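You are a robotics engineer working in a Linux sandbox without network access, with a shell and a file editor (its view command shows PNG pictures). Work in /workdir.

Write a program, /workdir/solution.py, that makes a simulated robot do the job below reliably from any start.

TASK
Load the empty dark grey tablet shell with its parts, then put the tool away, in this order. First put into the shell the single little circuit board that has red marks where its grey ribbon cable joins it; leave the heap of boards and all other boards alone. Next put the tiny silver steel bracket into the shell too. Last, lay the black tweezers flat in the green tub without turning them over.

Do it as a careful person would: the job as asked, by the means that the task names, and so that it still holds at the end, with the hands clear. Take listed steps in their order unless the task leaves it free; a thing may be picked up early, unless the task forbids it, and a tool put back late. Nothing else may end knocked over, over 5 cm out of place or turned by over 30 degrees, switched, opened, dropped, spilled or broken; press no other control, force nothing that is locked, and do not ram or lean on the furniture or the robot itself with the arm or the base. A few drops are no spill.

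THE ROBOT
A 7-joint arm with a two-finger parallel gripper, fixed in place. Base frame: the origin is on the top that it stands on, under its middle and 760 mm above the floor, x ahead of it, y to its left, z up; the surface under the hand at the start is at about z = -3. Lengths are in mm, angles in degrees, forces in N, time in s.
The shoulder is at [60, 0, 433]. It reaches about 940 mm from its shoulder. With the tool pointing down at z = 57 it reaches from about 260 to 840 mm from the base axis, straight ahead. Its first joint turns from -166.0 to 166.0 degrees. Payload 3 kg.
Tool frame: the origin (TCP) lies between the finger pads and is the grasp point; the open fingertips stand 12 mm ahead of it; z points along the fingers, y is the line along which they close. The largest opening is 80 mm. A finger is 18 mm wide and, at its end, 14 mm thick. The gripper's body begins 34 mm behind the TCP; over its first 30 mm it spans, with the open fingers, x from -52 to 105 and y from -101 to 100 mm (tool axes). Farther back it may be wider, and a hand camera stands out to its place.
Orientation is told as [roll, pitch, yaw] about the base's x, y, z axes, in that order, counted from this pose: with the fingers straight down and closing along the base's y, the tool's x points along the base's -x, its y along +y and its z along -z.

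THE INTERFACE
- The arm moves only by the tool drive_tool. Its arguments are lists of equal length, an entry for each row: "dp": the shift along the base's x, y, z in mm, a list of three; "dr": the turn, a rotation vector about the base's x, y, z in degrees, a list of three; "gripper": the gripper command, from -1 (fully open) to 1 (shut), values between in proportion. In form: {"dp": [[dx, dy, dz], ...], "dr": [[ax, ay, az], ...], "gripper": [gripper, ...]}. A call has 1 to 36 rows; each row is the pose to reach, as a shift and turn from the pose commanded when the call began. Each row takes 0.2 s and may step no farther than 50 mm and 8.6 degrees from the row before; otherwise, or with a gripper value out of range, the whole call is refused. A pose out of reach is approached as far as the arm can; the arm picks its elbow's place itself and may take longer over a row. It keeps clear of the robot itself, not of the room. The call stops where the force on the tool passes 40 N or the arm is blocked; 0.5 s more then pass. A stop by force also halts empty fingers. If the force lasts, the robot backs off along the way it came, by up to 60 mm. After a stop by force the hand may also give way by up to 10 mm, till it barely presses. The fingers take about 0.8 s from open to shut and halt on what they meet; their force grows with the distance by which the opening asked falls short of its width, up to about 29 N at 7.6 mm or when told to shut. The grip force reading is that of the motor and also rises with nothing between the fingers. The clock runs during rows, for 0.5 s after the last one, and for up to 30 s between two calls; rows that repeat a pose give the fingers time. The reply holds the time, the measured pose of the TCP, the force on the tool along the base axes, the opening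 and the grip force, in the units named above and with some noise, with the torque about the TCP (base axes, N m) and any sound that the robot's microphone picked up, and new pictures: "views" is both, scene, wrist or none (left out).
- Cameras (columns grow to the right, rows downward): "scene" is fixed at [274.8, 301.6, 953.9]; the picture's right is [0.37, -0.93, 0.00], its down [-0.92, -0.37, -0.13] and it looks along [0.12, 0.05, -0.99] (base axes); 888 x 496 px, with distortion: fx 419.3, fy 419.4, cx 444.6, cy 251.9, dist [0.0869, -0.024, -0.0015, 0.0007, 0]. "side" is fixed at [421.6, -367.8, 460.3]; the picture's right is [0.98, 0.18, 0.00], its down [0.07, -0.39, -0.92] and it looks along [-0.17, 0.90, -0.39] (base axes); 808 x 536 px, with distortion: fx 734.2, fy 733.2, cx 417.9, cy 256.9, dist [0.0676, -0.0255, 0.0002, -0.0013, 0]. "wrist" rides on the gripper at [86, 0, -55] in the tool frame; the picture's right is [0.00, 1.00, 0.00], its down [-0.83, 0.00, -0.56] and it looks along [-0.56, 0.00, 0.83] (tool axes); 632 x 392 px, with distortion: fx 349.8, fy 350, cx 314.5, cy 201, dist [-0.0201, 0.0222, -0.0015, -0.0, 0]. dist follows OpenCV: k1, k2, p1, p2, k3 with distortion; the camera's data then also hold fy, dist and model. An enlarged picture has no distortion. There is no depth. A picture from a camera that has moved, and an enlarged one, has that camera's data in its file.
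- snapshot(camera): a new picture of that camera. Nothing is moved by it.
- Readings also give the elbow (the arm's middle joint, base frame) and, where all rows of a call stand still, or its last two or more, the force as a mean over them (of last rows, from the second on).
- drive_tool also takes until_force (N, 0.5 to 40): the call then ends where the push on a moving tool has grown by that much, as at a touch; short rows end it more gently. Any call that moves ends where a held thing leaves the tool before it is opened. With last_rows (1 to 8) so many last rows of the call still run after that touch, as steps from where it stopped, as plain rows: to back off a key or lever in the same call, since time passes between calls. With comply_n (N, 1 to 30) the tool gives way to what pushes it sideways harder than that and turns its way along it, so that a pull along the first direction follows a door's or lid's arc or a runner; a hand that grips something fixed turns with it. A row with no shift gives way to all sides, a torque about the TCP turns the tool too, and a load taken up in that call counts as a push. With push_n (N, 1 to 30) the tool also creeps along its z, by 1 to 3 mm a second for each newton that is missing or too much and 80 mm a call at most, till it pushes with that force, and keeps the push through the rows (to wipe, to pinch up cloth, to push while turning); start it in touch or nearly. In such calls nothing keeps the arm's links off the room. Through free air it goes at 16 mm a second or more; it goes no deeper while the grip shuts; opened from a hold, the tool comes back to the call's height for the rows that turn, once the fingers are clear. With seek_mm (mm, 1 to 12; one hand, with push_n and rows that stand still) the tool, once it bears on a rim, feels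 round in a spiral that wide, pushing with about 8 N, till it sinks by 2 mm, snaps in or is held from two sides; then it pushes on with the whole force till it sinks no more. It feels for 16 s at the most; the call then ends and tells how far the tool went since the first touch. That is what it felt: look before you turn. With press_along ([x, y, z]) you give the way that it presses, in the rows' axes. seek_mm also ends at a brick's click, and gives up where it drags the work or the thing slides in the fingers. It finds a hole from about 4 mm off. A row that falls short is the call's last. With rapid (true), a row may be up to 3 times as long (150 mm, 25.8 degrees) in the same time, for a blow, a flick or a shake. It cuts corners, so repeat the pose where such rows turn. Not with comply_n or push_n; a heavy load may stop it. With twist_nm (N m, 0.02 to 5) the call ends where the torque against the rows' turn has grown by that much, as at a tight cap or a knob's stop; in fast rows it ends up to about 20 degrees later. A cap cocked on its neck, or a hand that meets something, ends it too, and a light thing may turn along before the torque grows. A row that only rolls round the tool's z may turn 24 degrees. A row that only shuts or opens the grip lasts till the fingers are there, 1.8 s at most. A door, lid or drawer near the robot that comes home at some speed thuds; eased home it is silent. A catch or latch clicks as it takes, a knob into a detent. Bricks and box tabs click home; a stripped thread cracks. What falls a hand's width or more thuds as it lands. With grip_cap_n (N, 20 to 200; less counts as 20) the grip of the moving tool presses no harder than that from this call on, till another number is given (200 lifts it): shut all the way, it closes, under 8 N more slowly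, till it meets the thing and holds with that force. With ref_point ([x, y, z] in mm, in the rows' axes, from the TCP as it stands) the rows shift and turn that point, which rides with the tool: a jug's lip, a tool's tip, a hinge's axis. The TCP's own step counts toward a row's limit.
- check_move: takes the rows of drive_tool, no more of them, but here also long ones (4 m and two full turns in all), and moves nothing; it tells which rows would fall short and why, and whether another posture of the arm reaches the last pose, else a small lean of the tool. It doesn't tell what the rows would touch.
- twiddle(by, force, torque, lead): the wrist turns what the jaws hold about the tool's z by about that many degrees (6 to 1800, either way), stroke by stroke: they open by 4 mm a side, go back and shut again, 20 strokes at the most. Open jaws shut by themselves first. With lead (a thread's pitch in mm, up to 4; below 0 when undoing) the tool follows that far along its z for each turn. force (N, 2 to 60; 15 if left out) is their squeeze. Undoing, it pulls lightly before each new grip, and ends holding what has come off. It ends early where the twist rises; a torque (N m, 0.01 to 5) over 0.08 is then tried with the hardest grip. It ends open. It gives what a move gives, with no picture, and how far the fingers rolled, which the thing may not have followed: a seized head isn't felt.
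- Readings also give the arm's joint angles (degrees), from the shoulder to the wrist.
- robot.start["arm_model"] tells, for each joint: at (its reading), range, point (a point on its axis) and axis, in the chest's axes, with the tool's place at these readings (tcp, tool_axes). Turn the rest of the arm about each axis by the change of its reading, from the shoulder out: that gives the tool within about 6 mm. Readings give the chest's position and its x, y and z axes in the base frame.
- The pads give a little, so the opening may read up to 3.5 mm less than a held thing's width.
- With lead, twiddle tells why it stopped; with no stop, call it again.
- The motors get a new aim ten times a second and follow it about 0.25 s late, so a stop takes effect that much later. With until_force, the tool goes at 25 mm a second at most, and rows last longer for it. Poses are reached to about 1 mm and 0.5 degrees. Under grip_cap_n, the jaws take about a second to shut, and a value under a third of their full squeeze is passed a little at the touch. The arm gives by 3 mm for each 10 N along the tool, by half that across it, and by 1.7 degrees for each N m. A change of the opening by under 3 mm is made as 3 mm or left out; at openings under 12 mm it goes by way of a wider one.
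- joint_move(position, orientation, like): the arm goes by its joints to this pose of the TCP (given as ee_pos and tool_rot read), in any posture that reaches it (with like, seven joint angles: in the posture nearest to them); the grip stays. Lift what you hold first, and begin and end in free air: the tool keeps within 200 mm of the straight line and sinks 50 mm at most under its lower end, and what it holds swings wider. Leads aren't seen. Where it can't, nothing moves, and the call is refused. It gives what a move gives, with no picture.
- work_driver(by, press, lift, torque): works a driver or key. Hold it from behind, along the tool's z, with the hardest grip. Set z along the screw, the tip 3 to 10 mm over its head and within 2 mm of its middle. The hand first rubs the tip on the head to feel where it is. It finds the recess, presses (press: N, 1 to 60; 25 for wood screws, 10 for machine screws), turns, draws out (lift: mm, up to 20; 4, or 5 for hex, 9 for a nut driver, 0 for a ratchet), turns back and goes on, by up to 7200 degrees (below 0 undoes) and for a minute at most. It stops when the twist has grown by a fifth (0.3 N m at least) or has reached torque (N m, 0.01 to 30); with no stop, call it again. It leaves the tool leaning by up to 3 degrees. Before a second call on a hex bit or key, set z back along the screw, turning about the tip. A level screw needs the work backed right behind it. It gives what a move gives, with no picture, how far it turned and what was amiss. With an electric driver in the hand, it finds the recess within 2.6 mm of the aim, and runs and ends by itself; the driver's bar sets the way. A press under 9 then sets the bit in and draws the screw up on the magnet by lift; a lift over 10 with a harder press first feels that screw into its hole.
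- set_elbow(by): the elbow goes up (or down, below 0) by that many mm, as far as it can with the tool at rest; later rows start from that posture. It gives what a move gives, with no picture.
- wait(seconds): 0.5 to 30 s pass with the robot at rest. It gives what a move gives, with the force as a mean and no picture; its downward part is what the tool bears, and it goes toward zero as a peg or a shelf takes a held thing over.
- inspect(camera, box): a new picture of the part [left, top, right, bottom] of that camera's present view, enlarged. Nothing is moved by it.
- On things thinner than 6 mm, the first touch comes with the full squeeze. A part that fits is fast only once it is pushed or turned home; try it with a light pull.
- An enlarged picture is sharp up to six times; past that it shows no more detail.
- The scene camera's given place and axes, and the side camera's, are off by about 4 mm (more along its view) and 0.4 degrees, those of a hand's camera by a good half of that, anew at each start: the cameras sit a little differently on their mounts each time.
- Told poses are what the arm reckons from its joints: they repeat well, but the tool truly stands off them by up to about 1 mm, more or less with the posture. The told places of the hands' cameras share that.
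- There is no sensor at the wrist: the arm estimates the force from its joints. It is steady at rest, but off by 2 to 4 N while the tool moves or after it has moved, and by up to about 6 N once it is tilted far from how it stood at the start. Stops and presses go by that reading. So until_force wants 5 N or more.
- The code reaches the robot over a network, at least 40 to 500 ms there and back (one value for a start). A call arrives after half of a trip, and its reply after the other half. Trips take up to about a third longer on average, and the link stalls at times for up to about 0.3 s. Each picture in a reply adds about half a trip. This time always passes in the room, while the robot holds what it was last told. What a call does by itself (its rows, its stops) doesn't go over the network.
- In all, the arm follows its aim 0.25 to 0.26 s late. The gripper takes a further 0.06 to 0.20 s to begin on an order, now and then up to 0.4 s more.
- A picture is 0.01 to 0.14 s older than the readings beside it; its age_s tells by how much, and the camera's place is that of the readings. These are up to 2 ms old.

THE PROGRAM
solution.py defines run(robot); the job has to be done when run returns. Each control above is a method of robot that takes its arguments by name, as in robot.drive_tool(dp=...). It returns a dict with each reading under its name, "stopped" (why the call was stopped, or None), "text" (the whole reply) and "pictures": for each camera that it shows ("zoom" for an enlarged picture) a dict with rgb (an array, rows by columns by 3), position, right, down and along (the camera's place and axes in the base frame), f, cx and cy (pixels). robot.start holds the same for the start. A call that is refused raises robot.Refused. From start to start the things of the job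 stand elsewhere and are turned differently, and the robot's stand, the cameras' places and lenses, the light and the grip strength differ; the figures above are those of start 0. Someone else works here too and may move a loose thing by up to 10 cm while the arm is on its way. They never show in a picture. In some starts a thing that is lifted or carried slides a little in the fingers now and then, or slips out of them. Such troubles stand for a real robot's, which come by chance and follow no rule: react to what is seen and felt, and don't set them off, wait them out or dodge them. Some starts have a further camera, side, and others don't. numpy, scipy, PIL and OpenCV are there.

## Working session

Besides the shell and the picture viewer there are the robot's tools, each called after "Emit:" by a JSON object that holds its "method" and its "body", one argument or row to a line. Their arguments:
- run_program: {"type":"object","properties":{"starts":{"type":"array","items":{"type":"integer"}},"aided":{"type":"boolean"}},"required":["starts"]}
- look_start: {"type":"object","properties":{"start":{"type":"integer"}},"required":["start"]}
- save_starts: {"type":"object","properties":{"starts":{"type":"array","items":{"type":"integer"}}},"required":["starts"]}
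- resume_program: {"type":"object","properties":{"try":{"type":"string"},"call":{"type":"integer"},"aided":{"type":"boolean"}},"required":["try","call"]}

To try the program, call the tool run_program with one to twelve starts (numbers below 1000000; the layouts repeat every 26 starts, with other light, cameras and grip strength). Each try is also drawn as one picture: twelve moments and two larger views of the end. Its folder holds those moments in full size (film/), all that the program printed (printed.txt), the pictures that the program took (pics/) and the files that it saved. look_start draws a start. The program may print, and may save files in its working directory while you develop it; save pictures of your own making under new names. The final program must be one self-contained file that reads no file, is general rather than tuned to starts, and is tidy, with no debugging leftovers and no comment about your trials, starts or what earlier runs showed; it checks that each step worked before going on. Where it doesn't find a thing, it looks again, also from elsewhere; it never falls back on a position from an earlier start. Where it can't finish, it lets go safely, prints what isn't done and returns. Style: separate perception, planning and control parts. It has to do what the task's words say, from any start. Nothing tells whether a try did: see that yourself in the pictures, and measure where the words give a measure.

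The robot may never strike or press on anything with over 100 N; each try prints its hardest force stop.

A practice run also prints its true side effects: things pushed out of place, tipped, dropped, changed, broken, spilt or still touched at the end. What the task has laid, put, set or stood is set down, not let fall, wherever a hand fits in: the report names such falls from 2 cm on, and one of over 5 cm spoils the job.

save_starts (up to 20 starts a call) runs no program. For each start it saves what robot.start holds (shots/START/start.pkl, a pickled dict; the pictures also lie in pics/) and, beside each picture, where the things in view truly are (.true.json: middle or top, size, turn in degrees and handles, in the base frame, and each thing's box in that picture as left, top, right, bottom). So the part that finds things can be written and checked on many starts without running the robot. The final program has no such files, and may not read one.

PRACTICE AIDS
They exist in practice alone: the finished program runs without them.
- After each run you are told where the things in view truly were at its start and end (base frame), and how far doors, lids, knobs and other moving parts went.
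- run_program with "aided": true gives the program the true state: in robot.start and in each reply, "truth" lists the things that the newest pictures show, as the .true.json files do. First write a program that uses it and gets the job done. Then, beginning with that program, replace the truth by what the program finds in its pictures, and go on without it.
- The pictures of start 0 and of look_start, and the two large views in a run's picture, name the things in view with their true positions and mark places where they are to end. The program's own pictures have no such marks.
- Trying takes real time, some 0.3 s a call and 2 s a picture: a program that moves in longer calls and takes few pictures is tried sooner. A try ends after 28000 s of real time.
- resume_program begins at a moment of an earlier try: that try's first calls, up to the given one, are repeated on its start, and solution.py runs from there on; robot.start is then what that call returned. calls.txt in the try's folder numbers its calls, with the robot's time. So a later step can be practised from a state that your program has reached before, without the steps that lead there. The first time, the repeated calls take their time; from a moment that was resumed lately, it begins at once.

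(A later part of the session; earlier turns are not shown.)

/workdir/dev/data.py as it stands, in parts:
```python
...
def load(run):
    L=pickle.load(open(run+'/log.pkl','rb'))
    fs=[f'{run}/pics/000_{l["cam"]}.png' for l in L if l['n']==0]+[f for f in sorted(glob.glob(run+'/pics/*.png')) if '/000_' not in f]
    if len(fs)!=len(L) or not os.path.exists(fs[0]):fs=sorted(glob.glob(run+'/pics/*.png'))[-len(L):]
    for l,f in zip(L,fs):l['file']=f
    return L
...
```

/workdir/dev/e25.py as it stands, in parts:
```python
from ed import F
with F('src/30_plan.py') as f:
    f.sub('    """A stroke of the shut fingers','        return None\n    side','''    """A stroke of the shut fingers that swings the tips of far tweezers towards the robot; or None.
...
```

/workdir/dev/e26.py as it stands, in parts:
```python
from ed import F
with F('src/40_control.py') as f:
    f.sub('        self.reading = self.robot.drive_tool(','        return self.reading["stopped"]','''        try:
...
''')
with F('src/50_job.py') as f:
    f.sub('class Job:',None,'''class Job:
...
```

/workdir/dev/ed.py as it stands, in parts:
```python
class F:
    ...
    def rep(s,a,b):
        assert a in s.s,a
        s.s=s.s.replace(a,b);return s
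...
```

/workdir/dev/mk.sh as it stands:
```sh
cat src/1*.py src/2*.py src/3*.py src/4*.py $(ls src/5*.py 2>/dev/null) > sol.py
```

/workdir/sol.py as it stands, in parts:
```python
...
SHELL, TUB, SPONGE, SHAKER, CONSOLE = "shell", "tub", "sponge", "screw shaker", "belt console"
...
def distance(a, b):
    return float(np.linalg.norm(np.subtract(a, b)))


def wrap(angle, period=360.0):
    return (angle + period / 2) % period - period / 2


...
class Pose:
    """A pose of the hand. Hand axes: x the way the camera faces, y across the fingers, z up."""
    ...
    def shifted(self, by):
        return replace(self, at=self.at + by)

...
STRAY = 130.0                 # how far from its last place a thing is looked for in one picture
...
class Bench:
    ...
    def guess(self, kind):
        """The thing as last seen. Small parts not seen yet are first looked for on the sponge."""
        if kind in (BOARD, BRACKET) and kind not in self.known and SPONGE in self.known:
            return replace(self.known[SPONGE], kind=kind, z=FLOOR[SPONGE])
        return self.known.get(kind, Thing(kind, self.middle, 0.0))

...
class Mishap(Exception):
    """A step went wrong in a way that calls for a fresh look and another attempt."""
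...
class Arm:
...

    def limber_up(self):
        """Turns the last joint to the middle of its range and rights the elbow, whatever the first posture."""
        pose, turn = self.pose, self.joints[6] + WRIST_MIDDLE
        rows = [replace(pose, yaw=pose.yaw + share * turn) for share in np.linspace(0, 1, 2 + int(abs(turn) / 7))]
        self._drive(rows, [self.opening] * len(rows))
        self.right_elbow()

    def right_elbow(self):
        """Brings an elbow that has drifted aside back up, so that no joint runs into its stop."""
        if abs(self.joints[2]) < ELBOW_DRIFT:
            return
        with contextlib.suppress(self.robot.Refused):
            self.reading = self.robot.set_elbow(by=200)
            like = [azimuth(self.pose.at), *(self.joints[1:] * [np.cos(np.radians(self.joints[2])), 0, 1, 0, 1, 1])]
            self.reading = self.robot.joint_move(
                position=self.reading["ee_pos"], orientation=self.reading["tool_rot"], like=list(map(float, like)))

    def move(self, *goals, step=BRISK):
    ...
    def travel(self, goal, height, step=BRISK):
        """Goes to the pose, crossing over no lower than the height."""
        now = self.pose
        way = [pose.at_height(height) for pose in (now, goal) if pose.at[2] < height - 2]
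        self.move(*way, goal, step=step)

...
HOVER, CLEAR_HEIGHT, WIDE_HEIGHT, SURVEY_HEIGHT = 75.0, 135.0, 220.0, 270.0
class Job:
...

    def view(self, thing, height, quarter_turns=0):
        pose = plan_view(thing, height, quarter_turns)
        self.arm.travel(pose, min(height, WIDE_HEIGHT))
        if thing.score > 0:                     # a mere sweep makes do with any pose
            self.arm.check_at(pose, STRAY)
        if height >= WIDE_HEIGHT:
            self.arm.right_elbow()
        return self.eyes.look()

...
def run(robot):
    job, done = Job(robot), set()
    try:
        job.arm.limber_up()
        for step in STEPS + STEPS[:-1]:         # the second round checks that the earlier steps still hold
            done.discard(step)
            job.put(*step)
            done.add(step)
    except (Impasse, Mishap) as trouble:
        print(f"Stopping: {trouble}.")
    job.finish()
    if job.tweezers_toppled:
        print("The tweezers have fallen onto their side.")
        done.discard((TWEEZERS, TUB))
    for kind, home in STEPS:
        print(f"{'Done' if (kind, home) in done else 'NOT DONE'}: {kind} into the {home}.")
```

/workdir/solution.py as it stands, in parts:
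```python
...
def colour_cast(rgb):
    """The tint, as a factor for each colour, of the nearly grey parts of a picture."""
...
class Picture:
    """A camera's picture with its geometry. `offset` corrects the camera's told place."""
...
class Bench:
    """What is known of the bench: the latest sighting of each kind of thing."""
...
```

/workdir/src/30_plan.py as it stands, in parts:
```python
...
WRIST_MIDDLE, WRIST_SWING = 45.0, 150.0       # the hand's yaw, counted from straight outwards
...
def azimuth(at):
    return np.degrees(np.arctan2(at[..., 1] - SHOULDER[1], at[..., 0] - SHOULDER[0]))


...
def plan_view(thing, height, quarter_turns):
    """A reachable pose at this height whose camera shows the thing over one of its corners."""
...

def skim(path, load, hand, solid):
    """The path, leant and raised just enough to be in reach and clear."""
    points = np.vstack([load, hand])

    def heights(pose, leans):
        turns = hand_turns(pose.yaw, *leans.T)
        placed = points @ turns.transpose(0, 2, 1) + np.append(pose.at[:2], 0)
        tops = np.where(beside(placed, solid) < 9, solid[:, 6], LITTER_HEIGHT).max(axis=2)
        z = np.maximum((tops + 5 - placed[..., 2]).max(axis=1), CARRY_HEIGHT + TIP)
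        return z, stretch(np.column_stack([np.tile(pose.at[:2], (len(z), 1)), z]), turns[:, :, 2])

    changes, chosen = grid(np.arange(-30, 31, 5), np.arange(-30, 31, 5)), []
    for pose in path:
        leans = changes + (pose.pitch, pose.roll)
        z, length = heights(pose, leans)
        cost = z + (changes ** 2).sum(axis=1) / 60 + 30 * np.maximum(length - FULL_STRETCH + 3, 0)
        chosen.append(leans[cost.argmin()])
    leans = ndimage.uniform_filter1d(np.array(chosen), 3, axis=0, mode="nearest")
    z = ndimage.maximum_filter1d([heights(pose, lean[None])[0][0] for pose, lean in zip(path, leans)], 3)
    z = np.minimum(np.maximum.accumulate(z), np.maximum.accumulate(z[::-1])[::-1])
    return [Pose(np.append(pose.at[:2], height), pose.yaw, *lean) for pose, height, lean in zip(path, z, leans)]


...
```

Emit:
{"method": "run_program", "body": {
  "starts": [48],
  "aided": true
}}

```text
start 48: the program ran to its end; ended at 34 s after 19 calls; force stops 0; side effects: none; picture: runs/050_start48/film.png
truly, at the start (base frame, mm): returned board middle [270.0, 720.0, 34.0], turned 0.0 degrees; tablet shell middle [272.0, 493.0, 5.0], turned 169.0 degrees; steel bracket middle [256.0, 679.0, 34.0], turned 72.0 degrees; tweezers middle [615.0, 543.0, 4.0], turned -145.0 degrees; green pass tub inside top [430.0, 500.0, 2.0], turned 180.0 degrees; face-down charging board middle [-77.0, 423.0, 2.0], turned 97.0 degrees; face-down charging board middle [-88.0, 441.0, 8.0], turned 90.0 degrees; charging board middle [-37.0, 423.0, 3.0], turned 112.0 degrees; charging board middle [-36.0, 447.0, 10.0], turned 116.0 degrees; face-down charging board middle [-53.0, 444.0, 5.0], turned 109.0 degrees; belt tray middle [-18.0, 233.0, 4.0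], turned 180.0 degrees; charging board middle [-77.0, 457.0, 7.0], turned 96.0 degrees; charging board middle [-105.0, 447.0, 3.0], turned 84.0 degrees; charging board middle [-80.0, 477.0, 14.0], turned 87.0 degrees; charging board middle [-56.0, 476.0, 14.0], turned 105.0 degrees; face-down charging board middle [-96.0, 482.0, 15.0], turned 83.0 degrees
truly, at the end (base frame, mm): returned board middle [270.0, 720.0, 34.0], turned 0.0 degrees; tablet shell middle [272.0, 493.0, 5.0], turned 169.0 degrees; steel bracket middle [256.0, 679.0, 34.0], turned 72.0 degrees; tweezers middle [615.0, 543.0, 4.0], turned -145.0 degrees; green pass tub inside top [430.0, 500.0, 2.0], turned 180.0 degrees; dust brush middle [760.0, 10.0, 17.0], turned -172.0 degrees
truly, parts that move: ribbon cable turns from 0 (shut) to 120 (open) degrees: -8.7 at the start, -8.7 to -8.7 on the way, -8.7 at the end; ribbon cable turns from 0 (shut) to 120 (open) degrees: -2.4 at the start, -2.4 to -2.4 on the way, -2.4 at the end
[ 26.6 -79.3  80.4 151.7  76.4  85.2 -53.5] [-43.6 365.8 284.6]
[ 27. -66.  80. 129.  64.  74. -52.] [-187.  452.  364.] -> [ 27. -64.  81. 129.  62.  72. -51.] None
[ 27. -53.  80. 106.  51.  62. -51.] [-334.  505.  522.] -> [ 27. -51.  81. 106.  48.  61. -49.] None
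[ 27. -40.  80.  83.  38.  50. -49.] [-424.  500.  761.] -> [ 26. -38.  81.  83.  36.  50. -48.] None
[ 27. -26.  80.  61.  25.  38. -48.] [-398.  428. 1035.] -> [ 26. -26.  81.  60.  25.  39. -47.] None
[ 27. -13.  80.  38.  13.  27. -46.] [-233.  296. 1264.] -> [ 26. -14.  80.  38.  14.  27. -47.] None
[ 27.   0.  80.  15.   0.  15. -45.] [  22.  124. 1365.] -> [ 27.  -0.  79.  15.   2.  15. -46.] None
[ 16.  -0.  59.  15.   2.  15. -46.] [  93.  124. 1365.] -> [ 14.   1.  65.  14.  -4.  15. -45.] None
[  5.  -0.  39.  15.   1.  15. -45.] [ 152.   90. 1365.] -> [ -4.   0.  49.  15.  -0.  15. -46.] None
[ -6.  -0.  20.  15.   1.  15. -45.] [ 185.   30. 1365.] -> [-19.   0.  33.  14.  -2.  15. -44.] None
[-17.   0.   0.  15.   0.  15. -45.] [ 183.  -39. 1365.] -> [-34.   0.  18.  15.   0.  15. -45.] None
[-31.   0.  14.  38.   0.  22. -45.] [ 432. -115. 1282.] -> [-34.  -0.  16.  39.   0.  21. -45.] None
[-28.   0.  10.  61.   0.  29. -45.] [ 620. -173. 1095.] -> [-32.   0.  15.  61.   0.  28. -45.] None
[-24.   0.   7.  84.   0.  36. -45.] [ 709. -201.  844.] -> [-30.   0.  13.  84.   0.  36. -45.] None
[-21.   0.   4. 107.   0.  43. -45.] [ 684. -194.  580.] -> [-29.  -0.  12. 107.   0.  42. -45.] None
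[-17.   0.   0. 130.   0.  50. -45.] [ 554. -154.  358.] -> [-28.  -0.  10. 130.   0.  50. -45.] None
```

```bash
cd /workdir && grep -l "fell short" runs/0[3-4]*/printed.txt | tr '\n' ' '; export PYTHONPATH=$PYTHONPATH:dev && python3 - <<'E'
from ed import F
with F('src/30_plan.py') as f:
    f.rep('''def skim(path, load, hand, solid):
''','''def pose_for(model, joints):
    """The hand's pose at these joint angles, counted from the chest."""
    at, turn = np.array(model["tcp"]), Rotation.from_matrix(np.transpose(model["tool_axes"]) * [-1, 1, -1])
    for point, axis, change in reversed(list(zip(model["point"], model["axis"], joints - model["at"]))):
        step = Rotation.from_rotvec(np.multiply(axis, change), degrees=True)
        at, turn = step.apply(at - point) + point, step * turn
    return Pose(at, *turn.as_euler("xyz", degrees=True)[::-1])


def plan_way_round(joints, hand, camera):
    """Postures that stand the arm up and lower it beyond the overhead camera; none from right under it."""
    aside = wrap(azimuth(hand) - azimuth(camera))
    if abs(aside) < 30:
        return []
    bearing = np.clip(azimuth(camera) - 70 * np.sign(aside), -160, 160)
    stages = np.array([joints, *([first, 0, third, elbow, 0, wrist, -WRIST_MIDDLE] for first, third, elbow, wrist
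                                 in ((joints[0], joints[2], 15, 15), (bearing, 0, 15, 15), (bearing, 0, 125, 55)))])
    return [posture for start, goal in itertools.pairwise(stages) for posture in np.linspace(start, goal, 7)[1:]]


def skim(path, load, hand, solid):
''')
with F('src/40_control.py') as f:
    f.rep('''            self.reading = self.robot.joint_move(
                position=self.reading["ee_pos"], orientation=self.reading["tool_rot"], like=list(map(float, like)))
''','''            self._repose(self.pose, like)

    def come_round(self):
        """Frees an arm that is caught behind the overhead camera's pole."""
        start = self.robot.start
        camera = np.array(start["pictures"]["scene"]["position"])
        with contextlib.suppress(self.robot.Refused):
            for joints in plan_way_round(self.joints, self.pose.at, camera):
                if self._repose(pose_for(start["arm_model"], joints).shifted(start["chest position"]), joints):
                    raise Mishap("something is in the arm's way")
''')
    f.rep('''    def limber_up(self):
''','''    def _repose(self, pose, joints):
        """Goes to the pose in the posture nearest to these joint angles; returns why it was stopped, or None."""
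        self.reading = self.robot.joint_move(
            position=pose.at.tolist(), orientation=[float(pose.roll), float(pose.pitch), float(pose.yaw)],
            like=[float(angle) for angle in joints])
        return self.reading["stopped"]

    def limber_up(self):
''')
with F('src/50_job.py') as f:
    f.rep('''    def view(self, thing, height, quarter_turns=0):
''','''    def begin(self):
        """Brings the hand over the bench."""
        pose = plan_view(self.bench.guess(SHELL), WIDE_HEIGHT, 0)
        self.arm.limber_up()
        with contextlib.suppress(Mishap):
            self.arm.travel(pose, WIDE_HEIGHT)
        if distance(self.arm.pose.at, pose.at) > STRAY / 2:
            self.arm.come_round()

    def view(self, thing, height, quarter_turns=0):
''')
    f.rep("        job.arm.limber_up()\n","        job.begin()\n")
E
python3 - <<'E'
import re
p='/workdir/src/30_plan.py'; s=open(p).read()
old=s[s.index("    stages = np.array([joints, *("):s.index("    return [posture for start, goal")]
new='''    stages = [joints,
              [joints[0], 0, joints[2], 15, 0, 15, -WRIST_MIDDLE],      # upright
              [bearing, 0, 0, 15, 0, 15, -WRIST_MIDDLE],                # turned
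              [bearing, 0, 0, 125, 0, 55, -WRIST_MIDDLE]]               # fingers down
'''
open(p,'w').write(s.replace(old,new))
E
bash dev/mk.sh; cp sol.py solution.py; awk 'length>116' solution.py; python3 dev/unused.py sol.py; python3 - <<'E'
import pickle,glob,numpy as np
from solution import *
w=0
for p in glob.glob('shots/*/start.pkl'):
    s=pickle.load(open(p,'rb'))
    q=pose_for(s['arm_model'],np.array(s['joint angles'])).shifted(s['chest position'])
    w=max(w,distance(q.at,s['ee_pos']),np.abs(wrap(np.array([q.roll,q.pitch,q.yaw])-s['tool_rot'])).max())
print(w, {tuple(np.round(pickle.load(open(p,'rb'))['tool_rot'],-1)) for p in glob.glob('shots/*/start.pkl')})
s=pickle.load(open('shots/48/start.pkl','rb'))
for j in plan_way_round(np.array([26.6,-79.3,80.4,151.7,76.4,85.2,-53.5]),np.array([-43.6,365.8,284.6]),np.array(s['pictures']['scene']['position']))[::4]:
    print(j.round(),pose_for(s['arm_model'],j).shifted(s['chest position']).at.round())
E
```

```text
runs/049_start48/printed.txt def run 1626
1.020593985695093 {(np.float64(0.0), np.float64(0.0), np.float64(0.0))}
[ 27. -66.  80. 129.  64.  74. -52.] [-187.  452.  364.]
[ 27. -13.  80.  38.  13.  27. -46.] [-233.  296. 1264.]
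[  5.   0.  40.  15.   0.  15. -45.] [ 152.   91. 1365.]
[-17.   0.   0.  33.   0.  22. -45.] [ 388. -103. 1306.]
[-17.   0.   0. 107.   0.  48. -45.] [ 672. -191.  567.]
```

Emit:
{"method": "run_program", "body": {
  "starts": [48]
}}

```text
start 48: the program ran to its end; ended at 277 s after 114 calls; force stops 0; side effects: none; picture: runs/051_start48/film.png
truly, at the start (base frame, mm): returned board middle [270.0, 720.0, 34.0], turned 0.0 degrees; tablet shell middle [272.0, 493.0, 5.0], turned 169.0 degrees; steel bracket middle [256.0, 679.0, 34.0], turned 72.0 degrees; tweezers middle [615.0, 543.0, 4.0], turned -145.0 degrees; green pass tub inside top [430.0, 500.0, 2.0], turned 180.0 degrees; face-down charging board middle [-77.0, 423.0, 2.0], turned 97.0 degrees; face-down charging board middle [-88.0, 441.0, 8.0], turned 90.0 degrees; charging board middle [-37.0, 423.0, 3.0], turned 112.0 degrees; charging board middle [-36.0, 447.0, 10.0], turned 116.0 degrees; face-down charging board middle [-53.0, 444.0, 5.0], turned 109.0 degrees; belt tray middle [-18.0, 233.0, 4.0], turned 180.0 degrees; charging board middle [-77.0, 457.0, 7.0], turned 96.0 degrees; charging board middle [-105.0, 447.0, 3.0], turned 84.0 degrees; charging board middle [-80.0, 477.0, 14.0], turned 87.0 degrees; charging board middle [-56.0, 476.0, 14.0], turned 105.0 degrees; face-down charging board middle [-96.0, 482.0, 15.0], turned 83.0 degrees
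truly, at the end (base frame, mm): returned board middle [246.0, 467.0, 5.0], turned 48.0 degrees; tablet shell middle [272.0, 493.0, 5.0], turned 169.0 degrees; steel bracket middle [260.0, 528.0, 5.0], turned 49.0 degrees; tweezers middle [432.0, 498.0, 6.0], turned -91.0 degrees; green pass tub inside top [430.0, 500.0, 2.0], turned 180.0 degrees; ribbon cable middle [277.0, 501.0, 4.0], turned to 0.6 degrees (shut 0.0, open 120.0); ribbon cable middle [322.0, 550.0, 4.0], turned to -0.6 degrees (shut 0.0, open 120.0); foam sheet middle [218.0, 429.0, 0.0], its own corners [[314.0, 581.0, 1.0], [127.0, 561.0, 1.0], [121.0, 276.0, -2.0], [308.0, 297.0, -2.0]], 100% lying open; strap snap middle [119.0, 598.0, 11.0], turned 44.0 degrees; green pass tub middle [430.0, 500.0, 18.0], turned 180.0 degrees; tweezer leg middle [429.0, 500.0, 6.0], turned to -0.0 degrees (shut 0.0, open 3.0); sponge middle [270.0, 696.0, 16.0]; wrist strap middle [92.0, 571.0, 11.0], its own corners [[114.0, 595.0, 1.0], [117.0, 593.0, 1.0], [116.0, 592.0, 22.0], [114.0, 595.0, 22.0]], 17% lying open; earth cord middle [103.0, 692.0, 2.0]; charging board middle [17.0, 481.0, 1.0], turned 142.0 degrees; charging board middle [7.0, 522.0, 2.0], turned 125.0 degrees
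truly, parts that move: ribbon cable turns from 0 (shut) to 120 (open) degrees: -8.7 at the start, -8.7 to -8.7 on the way, -8.7 at the end; ribbon cable turns from 0 (shut) to 120 (open) degrees: -2.4 at the start, -2.4 to -2.4 on the way, -2.4 at the end; ribbon cable turns from 0 (shut) to 120 (open) degrees: 4.4 at the start, 4.4 to 4.4 on the way, 4.4 at the end; ribbon cable turns from 0 (shut) to 120 (open) degrees: 8.1 at the start, 8.1 to 8.8 on the way, 8.8 at the end; ribbon cable turns from 0 (shut) to 120 (open) degrees: -8.6 at the start, -8.6 to -8.6 on the way, -8.6 at the end; ribbon cable turns from 0 (shut) to 120 (open) degrees: -0.2 at the start, -0.2 to -0.2 on the way, -0.2 at the end; ribbon cable turns from 0 (shut) to 120 (open) degrees: 4.1 at the start, 3.7 to 4.1 on the way, 3.7 at the end; ribbon cable turns from 0 (shut) to 120 (open) degrees: 8.9 at the start, 8.9 to 9.3 on the way, 9.3 at the end
Done: board into the shell.
Done: bracket into the shell.
Done: tweezers into the tub.
```

```bash
cd /workdir && cat > dev/first.py <<'E'
import glob,json,numpy as np,cv2,sys
sys.path.insert(0,'.')
from solution import *
from multiprocessing import Pool
cv2.setNumThreads(1)
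def one(r):
    d=json.load(open(r+'/pics/001_scene.json')); d['rgb']=cv2.imread(r+'/pics/001_scene.png')[...,::-1]
    b=Bench(Picture(d,colour_cast(d['rgb'])))
    p=plan_view(b.guess(SHELL),WIDE_HEIGHT,0)
    w=json.load(open(sorted(glob.glob(r+'/pics/*[0-9]_wrist.json'))[1]))
    return round(distance(p.at+p.turn.apply([-86,0,55]),w['position']),1),r,SHELL in b.known
if __name__=='__main__':
    with Pool(2) as P: res=P.map(one,glob.glob('runs/04[5-8]_*'))
    print(len(res),sorted(res)[::-1][:8])
E
OMP_NUM_THREADS=1 timeout 560 python3 dev/first.py
```

```text
48 [(57.5, 'runs/047_start221', False), (57.5, 'runs/045_start150', False), (2.7, 'runs/046_start209', True), (2.4, 'runs/048_start866025', True), (2.4, 'runs/045_start155', True), (2.2, 'runs/045_start132', True), (2.1, 'runs/045_start154', True), (2.0, 'runs/045_start133', True)]
```

Emit:
{"method": "run_program", "body": {
  "starts": [235,237,240,242,247,252,254,256,257,258,259,263]
}}

```text
start 235: the program ran to its end; ended at 284 s after 106 calls; force stops 0; side effects: none; picture: runs/052_start235/film.png
truly, at the start (base frame, mm): returned board middle [-20.0, -780.0, 34.0], turned 90.0 degrees; tablet shell middle [274.0, -829.0, 6.0], turned -88.0 degrees; steel bracket middle [29.0, -784.0, 34.0], turned 61.0 degrees; tweezers middle [137.0, -482.0, 4.0], turned 157.0 degrees; green pass tub inside top [200.0, -620.0, 2.0], turned -90.0 degrees; screw shaker middle [-10.0, -415.0, 15.0], turned -70.0 degrees; ribbon cable middle [-20.0, -669.0, 21.0], turned to 8.2 degrees (shut 0.0, open 120.0); tweezer leg middle [140.0, -480.0, 4.0], turned to -0.0 degrees (shut 0.0, open 3.0); ribbon cable middle [-20.0, -734.0, 31.0], turned to 4.4 degrees (shut 0.0, open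 120.0); emergency stop middle [231.0, -335.0, 86.0], slid to 0.0 (shut 0.0, open 6.0); sponge middle [0.0, -780.0, 16.0]; green pass tub middle [200.0, -620.0, 18.0], turned -90.0 degrees; belt stop button middle [225.0, -253.0, 62.0], slid to -0.0 (shut 0.0, open 4.0)
truly, at the end (base frame, mm): returned board middle [312.0, -805.0, 5.0], turned -160.0 degrees; tablet shell middle [274.0, -829.0, 5.0], turned -88.0 degrees; steel bracket middle [240.0, -786.0, 5.0], turned 1.0 degrees; tweezers middle [199.0, -622.0, 6.0], turned -180.0 degrees; green pass tub inside top [200.0, -620.0, 2.0], turned -90.0 degrees; ribbon cable middle [269.0, -821.0, 4.0], turned to 0.6 degrees (shut 0.0, open 120.0); ribbon cable middle [207.0, -844.0, 6.0], turned to -4.6 degrees (shut 0.0, open 120.0); foam sheet middle [271.0, -833.0, 0.0], its own corners [[118.0, -736.0, 1.0], [139.0, -923.0, 1.0], [424.0, -929.0, -2.0], [403.0, -742.0, -2.0]], 100% lying open; green pass tub middle [200.0, -620.0, 18.0], turned -90.0 degrees; tweezer leg middle [200.0, -619.0, 6.0], turned to -0.0 degrees (shut 0.0, open 3.0); strap snap middle [102.0, -931.0, 11.0], turned 134.0 degrees; wrist strap middle [128.0, -959.0, 11.0], its own corners [[104.0, -936.0, 1.0], [107.0, -934.0, 1.0], [107.0, -934.0, 22.0], [104.0, -937.0, 22.0]], 17% lying open; sponge middle [0.0, -780.0, 16.0]; charging board middle [219.0, -1033.0, 1.0], turned -128.0 degrees; charging board middle [178.0, -1043.0, 2.0], turned -145.0 degrees; charging board middle [223.0, -1056.0, 13.0], turned -142.0 degrees
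truly, parts that move: ribbon cable turns from 0 (shut) to 120 (open) degrees: 8.2 at the start, 8.2 to 8.9 on the way, 8.9 at the end; tweezer leg turns from 0 (shut) to 3 (open) degrees: -0 at the start, -0 to 2.8 on the way, -0 at the end; ribbon cable turns from 0 (shut) to 120 (open) degrees: 4.4 at the start, 4.4 to 4.4 on the way, 4.4 at the end; emergency stop slides from 0 (shut) to 6 (open) mm: 0 at the start, 0 to 0 on the way, 0 at the end; belt stop button slides from 0 (shut) to 4 (open) mm: -0 at the start, -0 to -0 on the way, -0 at the end; ribbon cable turns from 0 (shut) to 120 (open) degrees: -8.6 at the start, -8.6 to -8.6 on the way, -8.6 at the end; ribbon cable turns from 0 (shut) to 120 (open) degrees: -0.2 at the start, -0.2 to -0.2 on the way, -0.2 at the end; ribbon cable turns from 0 (shut) to 120 (open) degrees: -2.4 at the start, -2.4 to -2.4 on the way, -2.4 at the end
Done: board into the shell.
Done: bracket into the shell.
Done: tweezers into the tub.

start 237: the program ran to its end; ended at 303 s after 133 calls; force stops 0; side effects: none; picture: runs/052_start237/film.png
truly, at the start (base frame, mm): returned board middle [670.0, -619.0, 34.0], turned -90.0 degrees; tablet shell middle [440.0, -573.0, 5.0], turned 97.0 degrees; steel bracket middle [624.0, -597.0, 34.0], turned -148.0 degrees; tweezers middle [530.0, -705.0, 4.0], turned -10.0 degrees; green pass tub inside top [450.0, -780.0, 2.0], turned 90.0 degrees; belt tray middle [183.0, -332.0, 4.0], turned 90.0 degrees
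truly, at the end (base frame, mm): returned board middle [463.0, -551.0, 5.0], turned -142.0 degrees; tablet shell middle [442.0, -576.0, 5.0], turned 102.0 degrees; steel bracket middle [450.0, -610.0, 5.0], turned -169.0 degrees; tweezers middle [397.0, -757.0, 6.0], turned -22.0 degrees; green pass tub inside top [417.0, -758.0, 2.0], turned 89.0 degrees; ribbon cable middle [427.0, -579.0, 4.0], turned to 0.6 degrees (shut 0.0, open 120.0); ribbon cable middle [375.0, -620.0, 5.0], turned to -3.4 degrees (shut 0.0, open 120.0); foam sheet middle [379.0, -567.0, 0.0], its own corners [[532.0, -664.0, 1.0], [511.0, -477.0, 1.0], [226.0, -471.0, -2.0], [247.0, -658.0, -2.0]], 100% lying open; green pass tub middle [417.0, -758.0, 18.0], turned 89.0 degrees; tweezer leg middle [395.0, -759.0, 6.0], turned to -0.0 degrees (shut 0.0, open 3.0); strap snap middle [548.0, -468.0, 11.0], turned -46.0 degrees; wrist strap middle [522.0, -441.0, 11.0], its own corners [[546.0, -463.0, 1.0], [543.0, -466.0, 1.0], [543.0, -466.0, 22.0], [546.0, -463.0, 22.0]], 17% lying open; sponge middle [641.0, -594.0, 16.0]; charging board middle [431.0, -367.0, 1.0], turned 52.0 degrees; charging board middle [472.0, -357.0, 2.0], turned 35.0 degrees; charging board middle [427.0, -344.0, 13.0], turned 38.0 degrees
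truly, parts that move: ribbon cable turns from 0 (shut) to 120 (open) degrees: 4.4 at the start, 4.4 to 4.4 on the way, 4.4 at the end; ribbon cable turns from 0 (shut) to 120 (open) degrees: 8.2 at the start, 8.2 to 8.8 on the way, 8.8 at the end; tweezer leg turns from 0 (shut) to 3 (open) degrees: -0 at the start, -0 to 2.8 on the way, -0 at the end; ribbon cable turns from 0 (shut) to 120 (open) degrees: 4.5 at the start, 4.5 to 4.5 on the way, 4.5 at the end; ribbon cable turns from 0 (shut) to 120 (open) degrees: 9.1 at the start, 9.1 to 9.1 on the way, 9.1 at the end; ribbon cable turns from 0 (shut) to 120 (open) degrees: 4.4 at the start, 4.4 to 4.4 on the way, 4.4 at the end; ribbon cable turns from 0 (shut) to 120 (open) degrees: 9.8 at the start, 9.8 to 9.8 on the way, 9.8 at the end; ribbon cable turns from 0 (shut) to 120 (open) degrees: 4.5 at the start, 4.5 to 4.6 on the way, 4.6 at the end
Done: board into the shell.
Done: bracket into the shell.
Done: tweezers into the tub.

start 240: the program ran to its end; ended at 200 s after 93 calls; force stops 0; side effects: none; picture: runs/052_start240/film.png
truly, at the start (base frame, mm): returned board middle [346.0, 601.0, 34.0], turned -45.0 degrees; tablet shell middle [185.0, 435.0, 5.0], turned 142.0 degrees; steel bracket middle [315.0, 604.0, 34.0], turned 27.0 degrees; tweezers middle [424.0, 523.0, 4.0], turned 152.0 degrees; green pass tub inside top [304.0, 332.0, 2.0], turned 135.0 degrees; emergency stop middle [484.0, 109.0, 86.0], slid to 0.0 (shut 0.0, open 6.0); belt stop button middle [546.0, 55.0, 62.0], slid to -0.0 (shut 0.0, open 4.0); belt speed dial middle [492.0, 18.0, 65.0], turned to 0.0 degrees (shut 0.0, open 90.0); belt start button middle [581.0, 20.0, 62.0],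 slid to -0.0 (shut 0.0, open 4.0); belt mains switch middle [536.0, -25.0, 65.0], turned to 90.0 degrees (shut 0.0, open 90.0); screw shaker middle [598.0, 336.0, 15.0], turned 155.0 degrees; green pass tub middle [304.0, 332.0, 18.0], turned 135.0 degrees; test button middle [684.0, -72.0, 57.0], slid to -0.0 (shut 0.0, open 4.0); tester power switch middle [641.0, -115.0, 60.0], turned to 0.0 degrees (shut 0.0, open 90.0); ribbon cable middle [318.0, -73.0, 3.0], turned to -0.6 degrees (shut 0.0, open 120.0); ribbon cable middle [364.0, -120.0, 3.0], turned to 0.6 degrees (shut 0.0, open 120.0)
truly, at the end (base frame, mm): returned board middle [196.0, 473.0, 5.0], turned -107.0 degrees; tablet shell middle [185.0, 435.0, 5.0], turned 142.0 degrees; steel bracket middle [145.0, 432.0, 5.0], turned 74.0 degrees; tweezers middle [302.0, 331.0, 6.0], turned 46.0 degrees; green pass tub inside top [304.0, 332.0, 2.0], turned 135.0 degrees; ribbon cable middle [182.0, 429.0, 4.0], turned to 0.6 degrees (shut 0.0, open 120.0); ribbon cable middle [162.0, 367.0, 5.0], turned to -2.8 degrees (shut 0.0, open 120.0); foam sheet middle [103.0, 432.0, 0.0], its own corners [[280.0, 472.0, 1.0], [133.0, 590.0, 1.0], [-73.0, 393.0, -2.0], [74.0, 275.0, -2.0]], 100% lying open; green pass tub middle [304.0, 332.0, 18.0], turned 135.0 degrees; tweezer leg middle [303.0, 328.0, 6.0], turned to -0.0 degrees (shut 0.0, open 3.0); strap snap middle [153.0, 622.0, 11.0], turned -1.0 degrees; wrist strap middle [115.0, 622.0, 11.0], its own corners [[148.0, 624.0, 1.0], [148.0, 620.0, 1.0], [148.0, 620.0, 22.0], [148.0, 624.0, 22.0]], 17% lying open; sponge middle [331.0, 586.0, 16.0]; charging board middle [-1.0, 611.0, 1.0], turned 97.0 degrees; charging board middle [-20.0, 624.0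, 13.0], turned 83.0 degrees; charging board middle [20.0, 647.0, 2.0], turned 80.0 degrees
truly, parts that move: emergency stop slides from 0 (shut) to 6 (open) mm: 0 at the start, 0 to 0 on the way, 0 at the end; belt stop button slides from 0 (shut) to 4 (open) mm: -0 at the start, -0 to -0 on the way, -0 at the end; belt speed dial turns from 0 (shut) to 90 (open) degrees: 0 at the start, 0 to 0 on the way, 0 at the end; belt start button slides from 0 (shut) to 4 (open) mm: -0 at the start, -0 to -0 on the way, -0 at the end; belt mains switch turns from 0 (shut) to 90 (open) degrees: 90 at the start, 90 to 90 on the way, 90 at the end; test button slides from 0 (shut) to 4 (open) mm: -0 at the start, -0 to -0 on the way, -0 at the end; tester power switch turns from 0 (shut) to 90 (open) degrees: 0 at the start, 0 to 0 on the way, 0 at the end; ribbon cable turns from 0 (shut) to 120 (open) degrees: -0.6 at the start, -0.6 to -0.6 on the way, -0.6 at the end
Done: board into the shell.
Done: bracket into the shell.
Done: tweezers into the tub.

start 242: the program ran to its end; ended at 233 s after 92 calls; force stops 0; side effects: none; picture: runs/052_start242/film.png
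truly, at the start (base frame, mm): returned board middle [170.0, 720.0, 34.0], turned 0.0 degrees; tablet shell middle [166.0, 488.0, 5.0], turned 9.0 degrees; steel bracket middle [192.0, 683.0, 34.0], turned -12.0 degrees; tweezers middle [346.0, 755.0, 4.0], turned -154.0 degrees; green pass tub inside top [330.0, 500.0, 2.0], turned -180.0 degrees; foam sheet middle [117.0, 429.0, 0.0], its own corners [[214.0, 582.0, 1.0], [27.0, 561.0, 1.0], [21.0, 276.0, -2.0], [208.0, 297.0, -2.0]], 100% lying open; wrist strap middle [-9.0, 572.0, 11.0], its own corners [[14.0, 595.0, 1.0], [16.0, 593.0, 1.0], [16.0, 593.0, 22.0], [13.0, 595.0, 22.0]], 17% lying open; strap snap middle [19.0, 598.0, 11.0], turned 44.0 degrees; charging board middle [-83.0, 481.0, 1.0], turned 142.0 degrees; charging board middle [-105.0, 477.0, 13.0], turned 128.0 degrees; green pass tub middle [330.0, 500.0, 18.0], turned -180.0 degrees; charging board middle [-104.0, 493.0, 5.0], turned 132.0 degrees; charging board middle [-114.0, 451.0, 3.0], turned 126.0 degrees; charging board middle [-93.0, 522.0, 2.0], turned 125.0 degrees; charging board middle [-120.0, 506.0, 19.0], turned 126.0 degrees; charging board middle [-125.0, 486.0, 15.0], turned 120.0 degrees
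truly, at the end (base frame, mm): returned board middle [153.0, 529.0, 5.0], turned -61.0 degrees; tablet shell middle [165.0, 487.0, 5.0], turned 7.0 degrees; steel bracket middle [148.0, 455.0, 5.0], turned -53.0 degrees; tweezers middle [327.0, 497.0, 6.0], turned 90.0 degrees; green pass tub inside top [330.0, 500.0, 2.0], turned 180.0 degrees; foam sheet middle [117.0, 429.0, 0.0], its own corners [[214.0, 582.0, 1.0], [27.0, 561.0, 1.0], [21.0, 276.0, -2.0], [208.0, 297.0, -2.0]], 100% lying open; ribbon cable middle [175.0, 489.0, 4.0], turned to 0.6 degrees (shut 0.0, open 120.0); ribbon cable middle [207.0, 431.0, 4.0], turned to -0.6 degrees (shut 0.0, open 120.0); green pass tub middle [330.0, 500.0, 18.0], turned 180.0 degrees; tweezer leg middle [330.0, 495.0, 6.0], turned to -0.0 degrees (shut 0.0, open 3.0); wrist strap middle [-9.0, 572.0, 11.0], its own corners [[14.0, 595.0, 1.0], [16.0, 593.0, 1.0], [16.0, 593.0, 22.0], [13.0, 595.0, 22.0]], 17% lying open; strap snap middle [19.0, 598.0, 11.0], turned 44.0 degrees; charging board middle [-83.0, 481.0, 1.0], turned 142.0 degrees; charging board middle [-105.0, 477.0, 13.0], turned 128.0 degrees; charging board middle [-104.0, 493.0, 5.0], turned 132.0 degrees; charging board middle [-93.0, 522.0, 2.0], turned 125.0 degrees
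truly, parts that move: ribbon cable turns from 0 (shut) to 120 (open) degrees: 8.2 at the start, 8.2 to 8.9 on the way, 8.9 at the end; ribbon cable turns from 0 (shut) to 120 (open) degrees: 4.4 at the start, 3.8 to 4.4 on the way, 3.8 at the end; emergency stop slides from 0 (shut) to 6 (open) mm: 0 at the start, 0 to 0 on the way, 0 at the end; tweezer leg turns from 0 (shut) to 3 (open) degrees: -0 at the start, -0 to 2.8 on the way, -0 at the end; ribbon cable turns from 0 (shut) to 120 (open) degrees: -8.6 at the start, -8.6 to -8.6 on the way, -8.6 at the end; ribbon cable turns from 0 (shut) to 120 (open) degrees: 4.1 at the start, 4.1 to 4.1 on the way, 4.1 at the end; ribbon cable turns from 0 (shut) to 120 (open) degrees: 9 at the start, 9 to 9.1 on the way, 9.1 at the end; ribbon cable turns from 0 (shut) to 120 (open) degrees: 14.4 at the start, 14.4 to 14.4 on the way, 14.4 at the end
Done: board into the shell.
Done: bracket into the shell.
Done: tweezers into the tub.

start 247: the program ran to its end; ended at 76 s after 32 calls; force stops 0; side effects: none; picture: runs/052_start247/film.png
truly, at the start (base frame, mm): returned board middle [170.0, 720.0, 34.0], turned 0.0 degrees; tablet shell middle [121.0, 426.0, 6.0], turned -178.0 degrees; steel bracket middle [170.0, 665.0, 34.0], turned 180.0 degrees; tweezers middle [426.0, 543.0, 4.0], turned 104.0 degrees; green pass tub inside top [330.0, 500.0, 2.0], turned 180.0 degrees; foam sheet middle [118.0, 429.0, 0.0], its own corners [[214.0, 582.0, 1.0], [27.0, 561.0, 1.0], [21.0, 276.0, -2.0], [208.0, 297.0, -2.0]], 100% lying open; green pass tub middle [330.0, 500.0, 18.0], turned 180.0 degrees; wrist strap middle [-8.0, 572.0, 11.0], its own corners [[14.0, 595.0, 1.0],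 [17.0, 593.0, 1.0], [16.0, 593.0, 22.0], [14.0, 595.0, 22.0]], 17% lying open; strap snap middle [19.0, 598.0, 11.0], turned 44.0 degrees; charging board middle [-83.0, 481.0, 1.0], turned 142.0 degrees; charging board middle [-105.0, 477.0, 13.0], turned 128.0 degrees; charging board middle [-114.0, 451.0, 3.0], turned 126.0 degrees; charging board middle [-103.0, 493.0, 5.0], turned 132.0 degrees; charging board middle [-93.0, 522.0, 2.0], turned 125.0 degrees; charging board middle [-120.0, 506.0, 19.0], turned 126.0 degrees; charging board middle [-125.0, 486.0, 15.0], turned 120.0 degrees
truly, at the end (base frame, mm): returned board middle [170.0, 720.0, 34.0], turned 0.0 degrees; tablet shell middle [121.0, 426.0, 6.0], turned -178.0 degrees; steel bracket middle [170.0, 665.0, 34.0], turned 180.0 degrees; tweezers middle [426.0, 543.0, 4.0], turned 104.0 degrees; green pass tub inside top [330.0, 500.0, 2.0], turned 180.0 degrees; emergency stop middle [615.0, 469.0, 86.0], slid to 0.0 (shut 0.0, open 6.0); screw shaker middle [535.0, 710.0, 15.0], turned -160.0 degrees; tweezer leg middle [430.0, 542.0, 4.0], turned to -0.0 degrees (shut 0.0, open 3.0); tiny screw middle [506.0, 734.0, 17.0], turned -139.0 degrees; belt stop button middle [697.0, 475.0, 62.0], slid to -0.0 (shut 0.0, open 4.0); belt start button middle [747.0, 475.0, 62.0], slid to -0.0 (shut 0.0, open 4.0); green pass tub middle [330.0, 500.0, 18.0], turned 180.0 degrees; ribbon cable middle [281.0, 720.0, 21.0], turned to 8.2 degrees (shut 0.0, open 120.0); ribbon cable middle [216.0, 720.0, 31.0], turned to 4.4 degrees (shut 0.0, open 120.0); sponge middle [170.0, 700.0, 16.0]
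truly, parts that move: tweezer leg turns from 0 (shut) to 3 (open) degrees: -0 at the start, -0 to -0 on the way, -0 at the end; emergency stop slides from 0 (shut) to 6 (open) mm: 0 at the start, 0 to 0 on the way, 0 at the end; ribbon cable turns from 0 (shut) to 120 (open) degrees: 8.2 at the start, 8.2 to 8.2 on the way, 8.2 at the end; ribbon cable turns from 0 (shut) to 120 (open) degrees: 4.4 at the start, 4.4 to 4.4 on the way, 4.4 at the end; ribbon cable turns from 0 (shut) to 120 (open) degrees: 4.4 at the start, 4.4 to 4.4 on the way, 4.4 at the end; ribbon cable turns from 0 (shut) to 120 (open) degrees: -0.6 at the start, -0.6 to -0.6 on the way, -0.6 at the end; ribbon cable turns from 0 (shut) to 120 (open) degrees: -0.6 at the start, -0.6 to -0.6 on the way, -0.6 at the end; belt stop button slides from 0 (shut) to 4 (open) mm: -0 at the start, -0 to -0 on the way, -0 at the end
Stopping: no sight of the shell.
NOT DONE: board into the shell.
NOT DONE: bracket into the shell.
NOT DONE: tweezers into the tub.

start 252: the program ran to its end; ended at 236 s after 90 calls; force stops 0; side effects: none; picture: runs/052_start252/film.png
truly, at the start (base frame, mm): returned board middle [417.0, 601.0, 34.0], turned -45.0 degrees; tablet shell middle [251.0, 458.0, 5.0], turned 156.0 degrees; steel bracket middle [387.0, 567.0, 34.0], turned 25.0 degrees; tweezers middle [576.0, 501.0, 4.0], turned -14.0 degrees; green pass tub inside top [375.0, 332.0, 2.0], turned 135.0 degrees; emergency stop middle [554.0, 109.0, 86.0], slid to 0.0 (shut 0.0, open 6.0); belt stop button middle [617.0, 55.0, 62.0], slid to -0.0 (shut 0.0, open 4.0); belt speed dial middle [563.0, 18.0, 65.0], turned to 0.0 degrees (shut 0.0, open 90.0); green pass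 tub middle [375.0, 332.0, 18.0], turned 135.0 degrees; screw shaker middle [668.0, 336.0, 15.0], turned 155.0 degrees; belt start button middle [652.0, 20.0, 62.0], slid to -0.0 (shut 0.0, open 4.0); belt mains switch middle [607.0, -25.0, 65.0], turned to 90.0 degrees (shut 0.0, open 90.0); tweezer leg middle [573.0, 499.0, 4.0], turned to -0.0 degrees (shut 0.0, open 3.0); ribbon cable middle [495.0, 523.0, 21.0], turned to 8.2 degrees (shut 0.0, open 120.0); ribbon cable middle [449.0, 569.0, 31.0], turned to 4.4 degrees (shut 0.0, open 120.0); sponge middle [403.0, 587.0, 16.0]
truly, at the end (base frame, mm): returned board middle [245.0, 492.0, 5.0], turned -83.0 degrees; tablet shell middle [251.0, 458.0, 5.0], turned 156.0 degrees; steel bracket middle [289.0, 458.0, 5.0], turned 67.0 degrees; tweezers middle [376.0, 332.0, 6.0], turned 45.0 degrees; green pass tub inside top [375.0, 332.0, 2.0], turned 135.0 degrees; ribbon cable middle [251.0, 447.0, 4.0], turned to 0.6 degrees (shut 0.0, open 120.0); ribbon cable middle [259.0, 381.0, 5.0], turned to -2.9 degrees (shut 0.0, open 120.0); foam sheet middle [174.0, 432.0, 0.0], its own corners [[351.0, 472.0, 1.0], [203.0, 590.0, 1.0], [-2.0, 393.0, -2.0], [145.0, 275.0, -2.0]], 100% lying open; green pass tub middle [375.0, 332.0, 18.0], turned 135.0 degrees; tweezer leg middle [377.0, 329.0, 6.0], turned to -0.0 degrees (shut 0.0, open 3.0); strap snap middle [224.0, 622.0, 11.0], turned -1.0 degrees; sponge middle [405.0, 588.0, 16.0]; wrist strap middle [186.0, 622.0, 11.0], its own corners [[219.0, 624.0, 1.0], [218.0, 620.0, 1.0], [218.0, 620.0, 22.0], [218.0, 624.0, 22.0]], 17% lying open; earth cord middle [279.0, 700.0, 2.0]; charging board middle [69.0, 611.0, 1.0], turned 97.0 degrees; charging board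 middle [91.0, 647.0, 2.0], turned 80.0 degrees
truly, parts that move: emergency stop slides from 0 (shut) to 6 (open) mm: 0 at the start, 0 to 0 on the way, 0 at the end; belt stop button slides from 0 (shut) to 4 (open) mm: -0 at the start, -0 to -0 on the way, -0 at the end; belt speed dial turns from 0 (shut) to 90 (open) degrees: 0 at the start, 0 to 0 on the way, 0 at the end; belt start button slides from 0 (shut) to 4 (open) mm: -0 at the start, -0 to -0 on the way, -0 at the end; belt mains switch turns from 0 (shut) to 90 (open) degrees: 90 at the start, 90 to 90 on the way, 90 at the end; tweezer leg turns from 0 (shut) to 3 (open) degrees: -0 at the start, -0 to 2.8 on the way, -0 at the end; ribbon cable turns from 0 (shut) to 120 (open) degrees: 8.2 at the start, 8.2 to 8.9 on the way, 8.9 at the end; ribbon cable turns from 0 (shut) to 120 (open) degrees: 4.4 at the start, 4.3 to 4.8 on the way, 4.3 at the end
Done: board into the shell.
Done: bracket into the shell.
Done: tweezers into the tub.

start 254: the program ran to its end; ended at 234 s after 105 calls; force stops 0; side effects: none; picture: runs/052_start254/film.png
truly, at the start (base frame, mm): returned board middle [700.0, 318.0, 34.0], turned -45.0 degrees; tablet shell middle [457.0, 145.0, 6.0], turned 137.0 degrees; steel bracket middle [661.0, 279.0, 34.0], turned 135.0 degrees; tweezers middle [877.0, 195.0, 4.0], turned -100.0 degrees; green pass tub inside top [658.0, 49.0, 2.0], turned 135.0 degrees; foam sheet middle [457.0, 149.0, 0.0], its own corners [[633.0, 189.0, 1.0], [486.0, 307.0, 1.0], [281.0, 110.0, -2.0], [428.0, -8.0, -2.0]], 100% lying open; green pass tub middle [658.0, 49.0, 18.0], turned 135.0 degrees; wrist strap middle [469.0, 339.0, 11.0], its own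 corners [[501.0, 341.0, 1.0], [501.0, 337.0, 1.0], [501.0, 337.0, 22.0], [501.0, 341.0, 22.0]], 17% lying open; strap snap middle [506.0, 339.0, 11.0], turned -1.0 degrees; charging board middle [352.0, 328.0, 1.0], turned 97.0 degrees; charging board middle [333.0, 341.0, 13.0], turned 83.0 degrees; sponge middle [686.0, 304.0, 16.0]; charging board middle [346.0, 351.0, 5.0], turned 87.0 degrees; ribbon cable middle [732.0, 286.0, 31.0], turned to 4.4 degrees (shut 0.0, open 120.0); charging board middle [309.0, 328.0, 3.0], turned 81.0 degrees; charging board middle [374.0, 364.0, 2.0], turned 80.0 degrees
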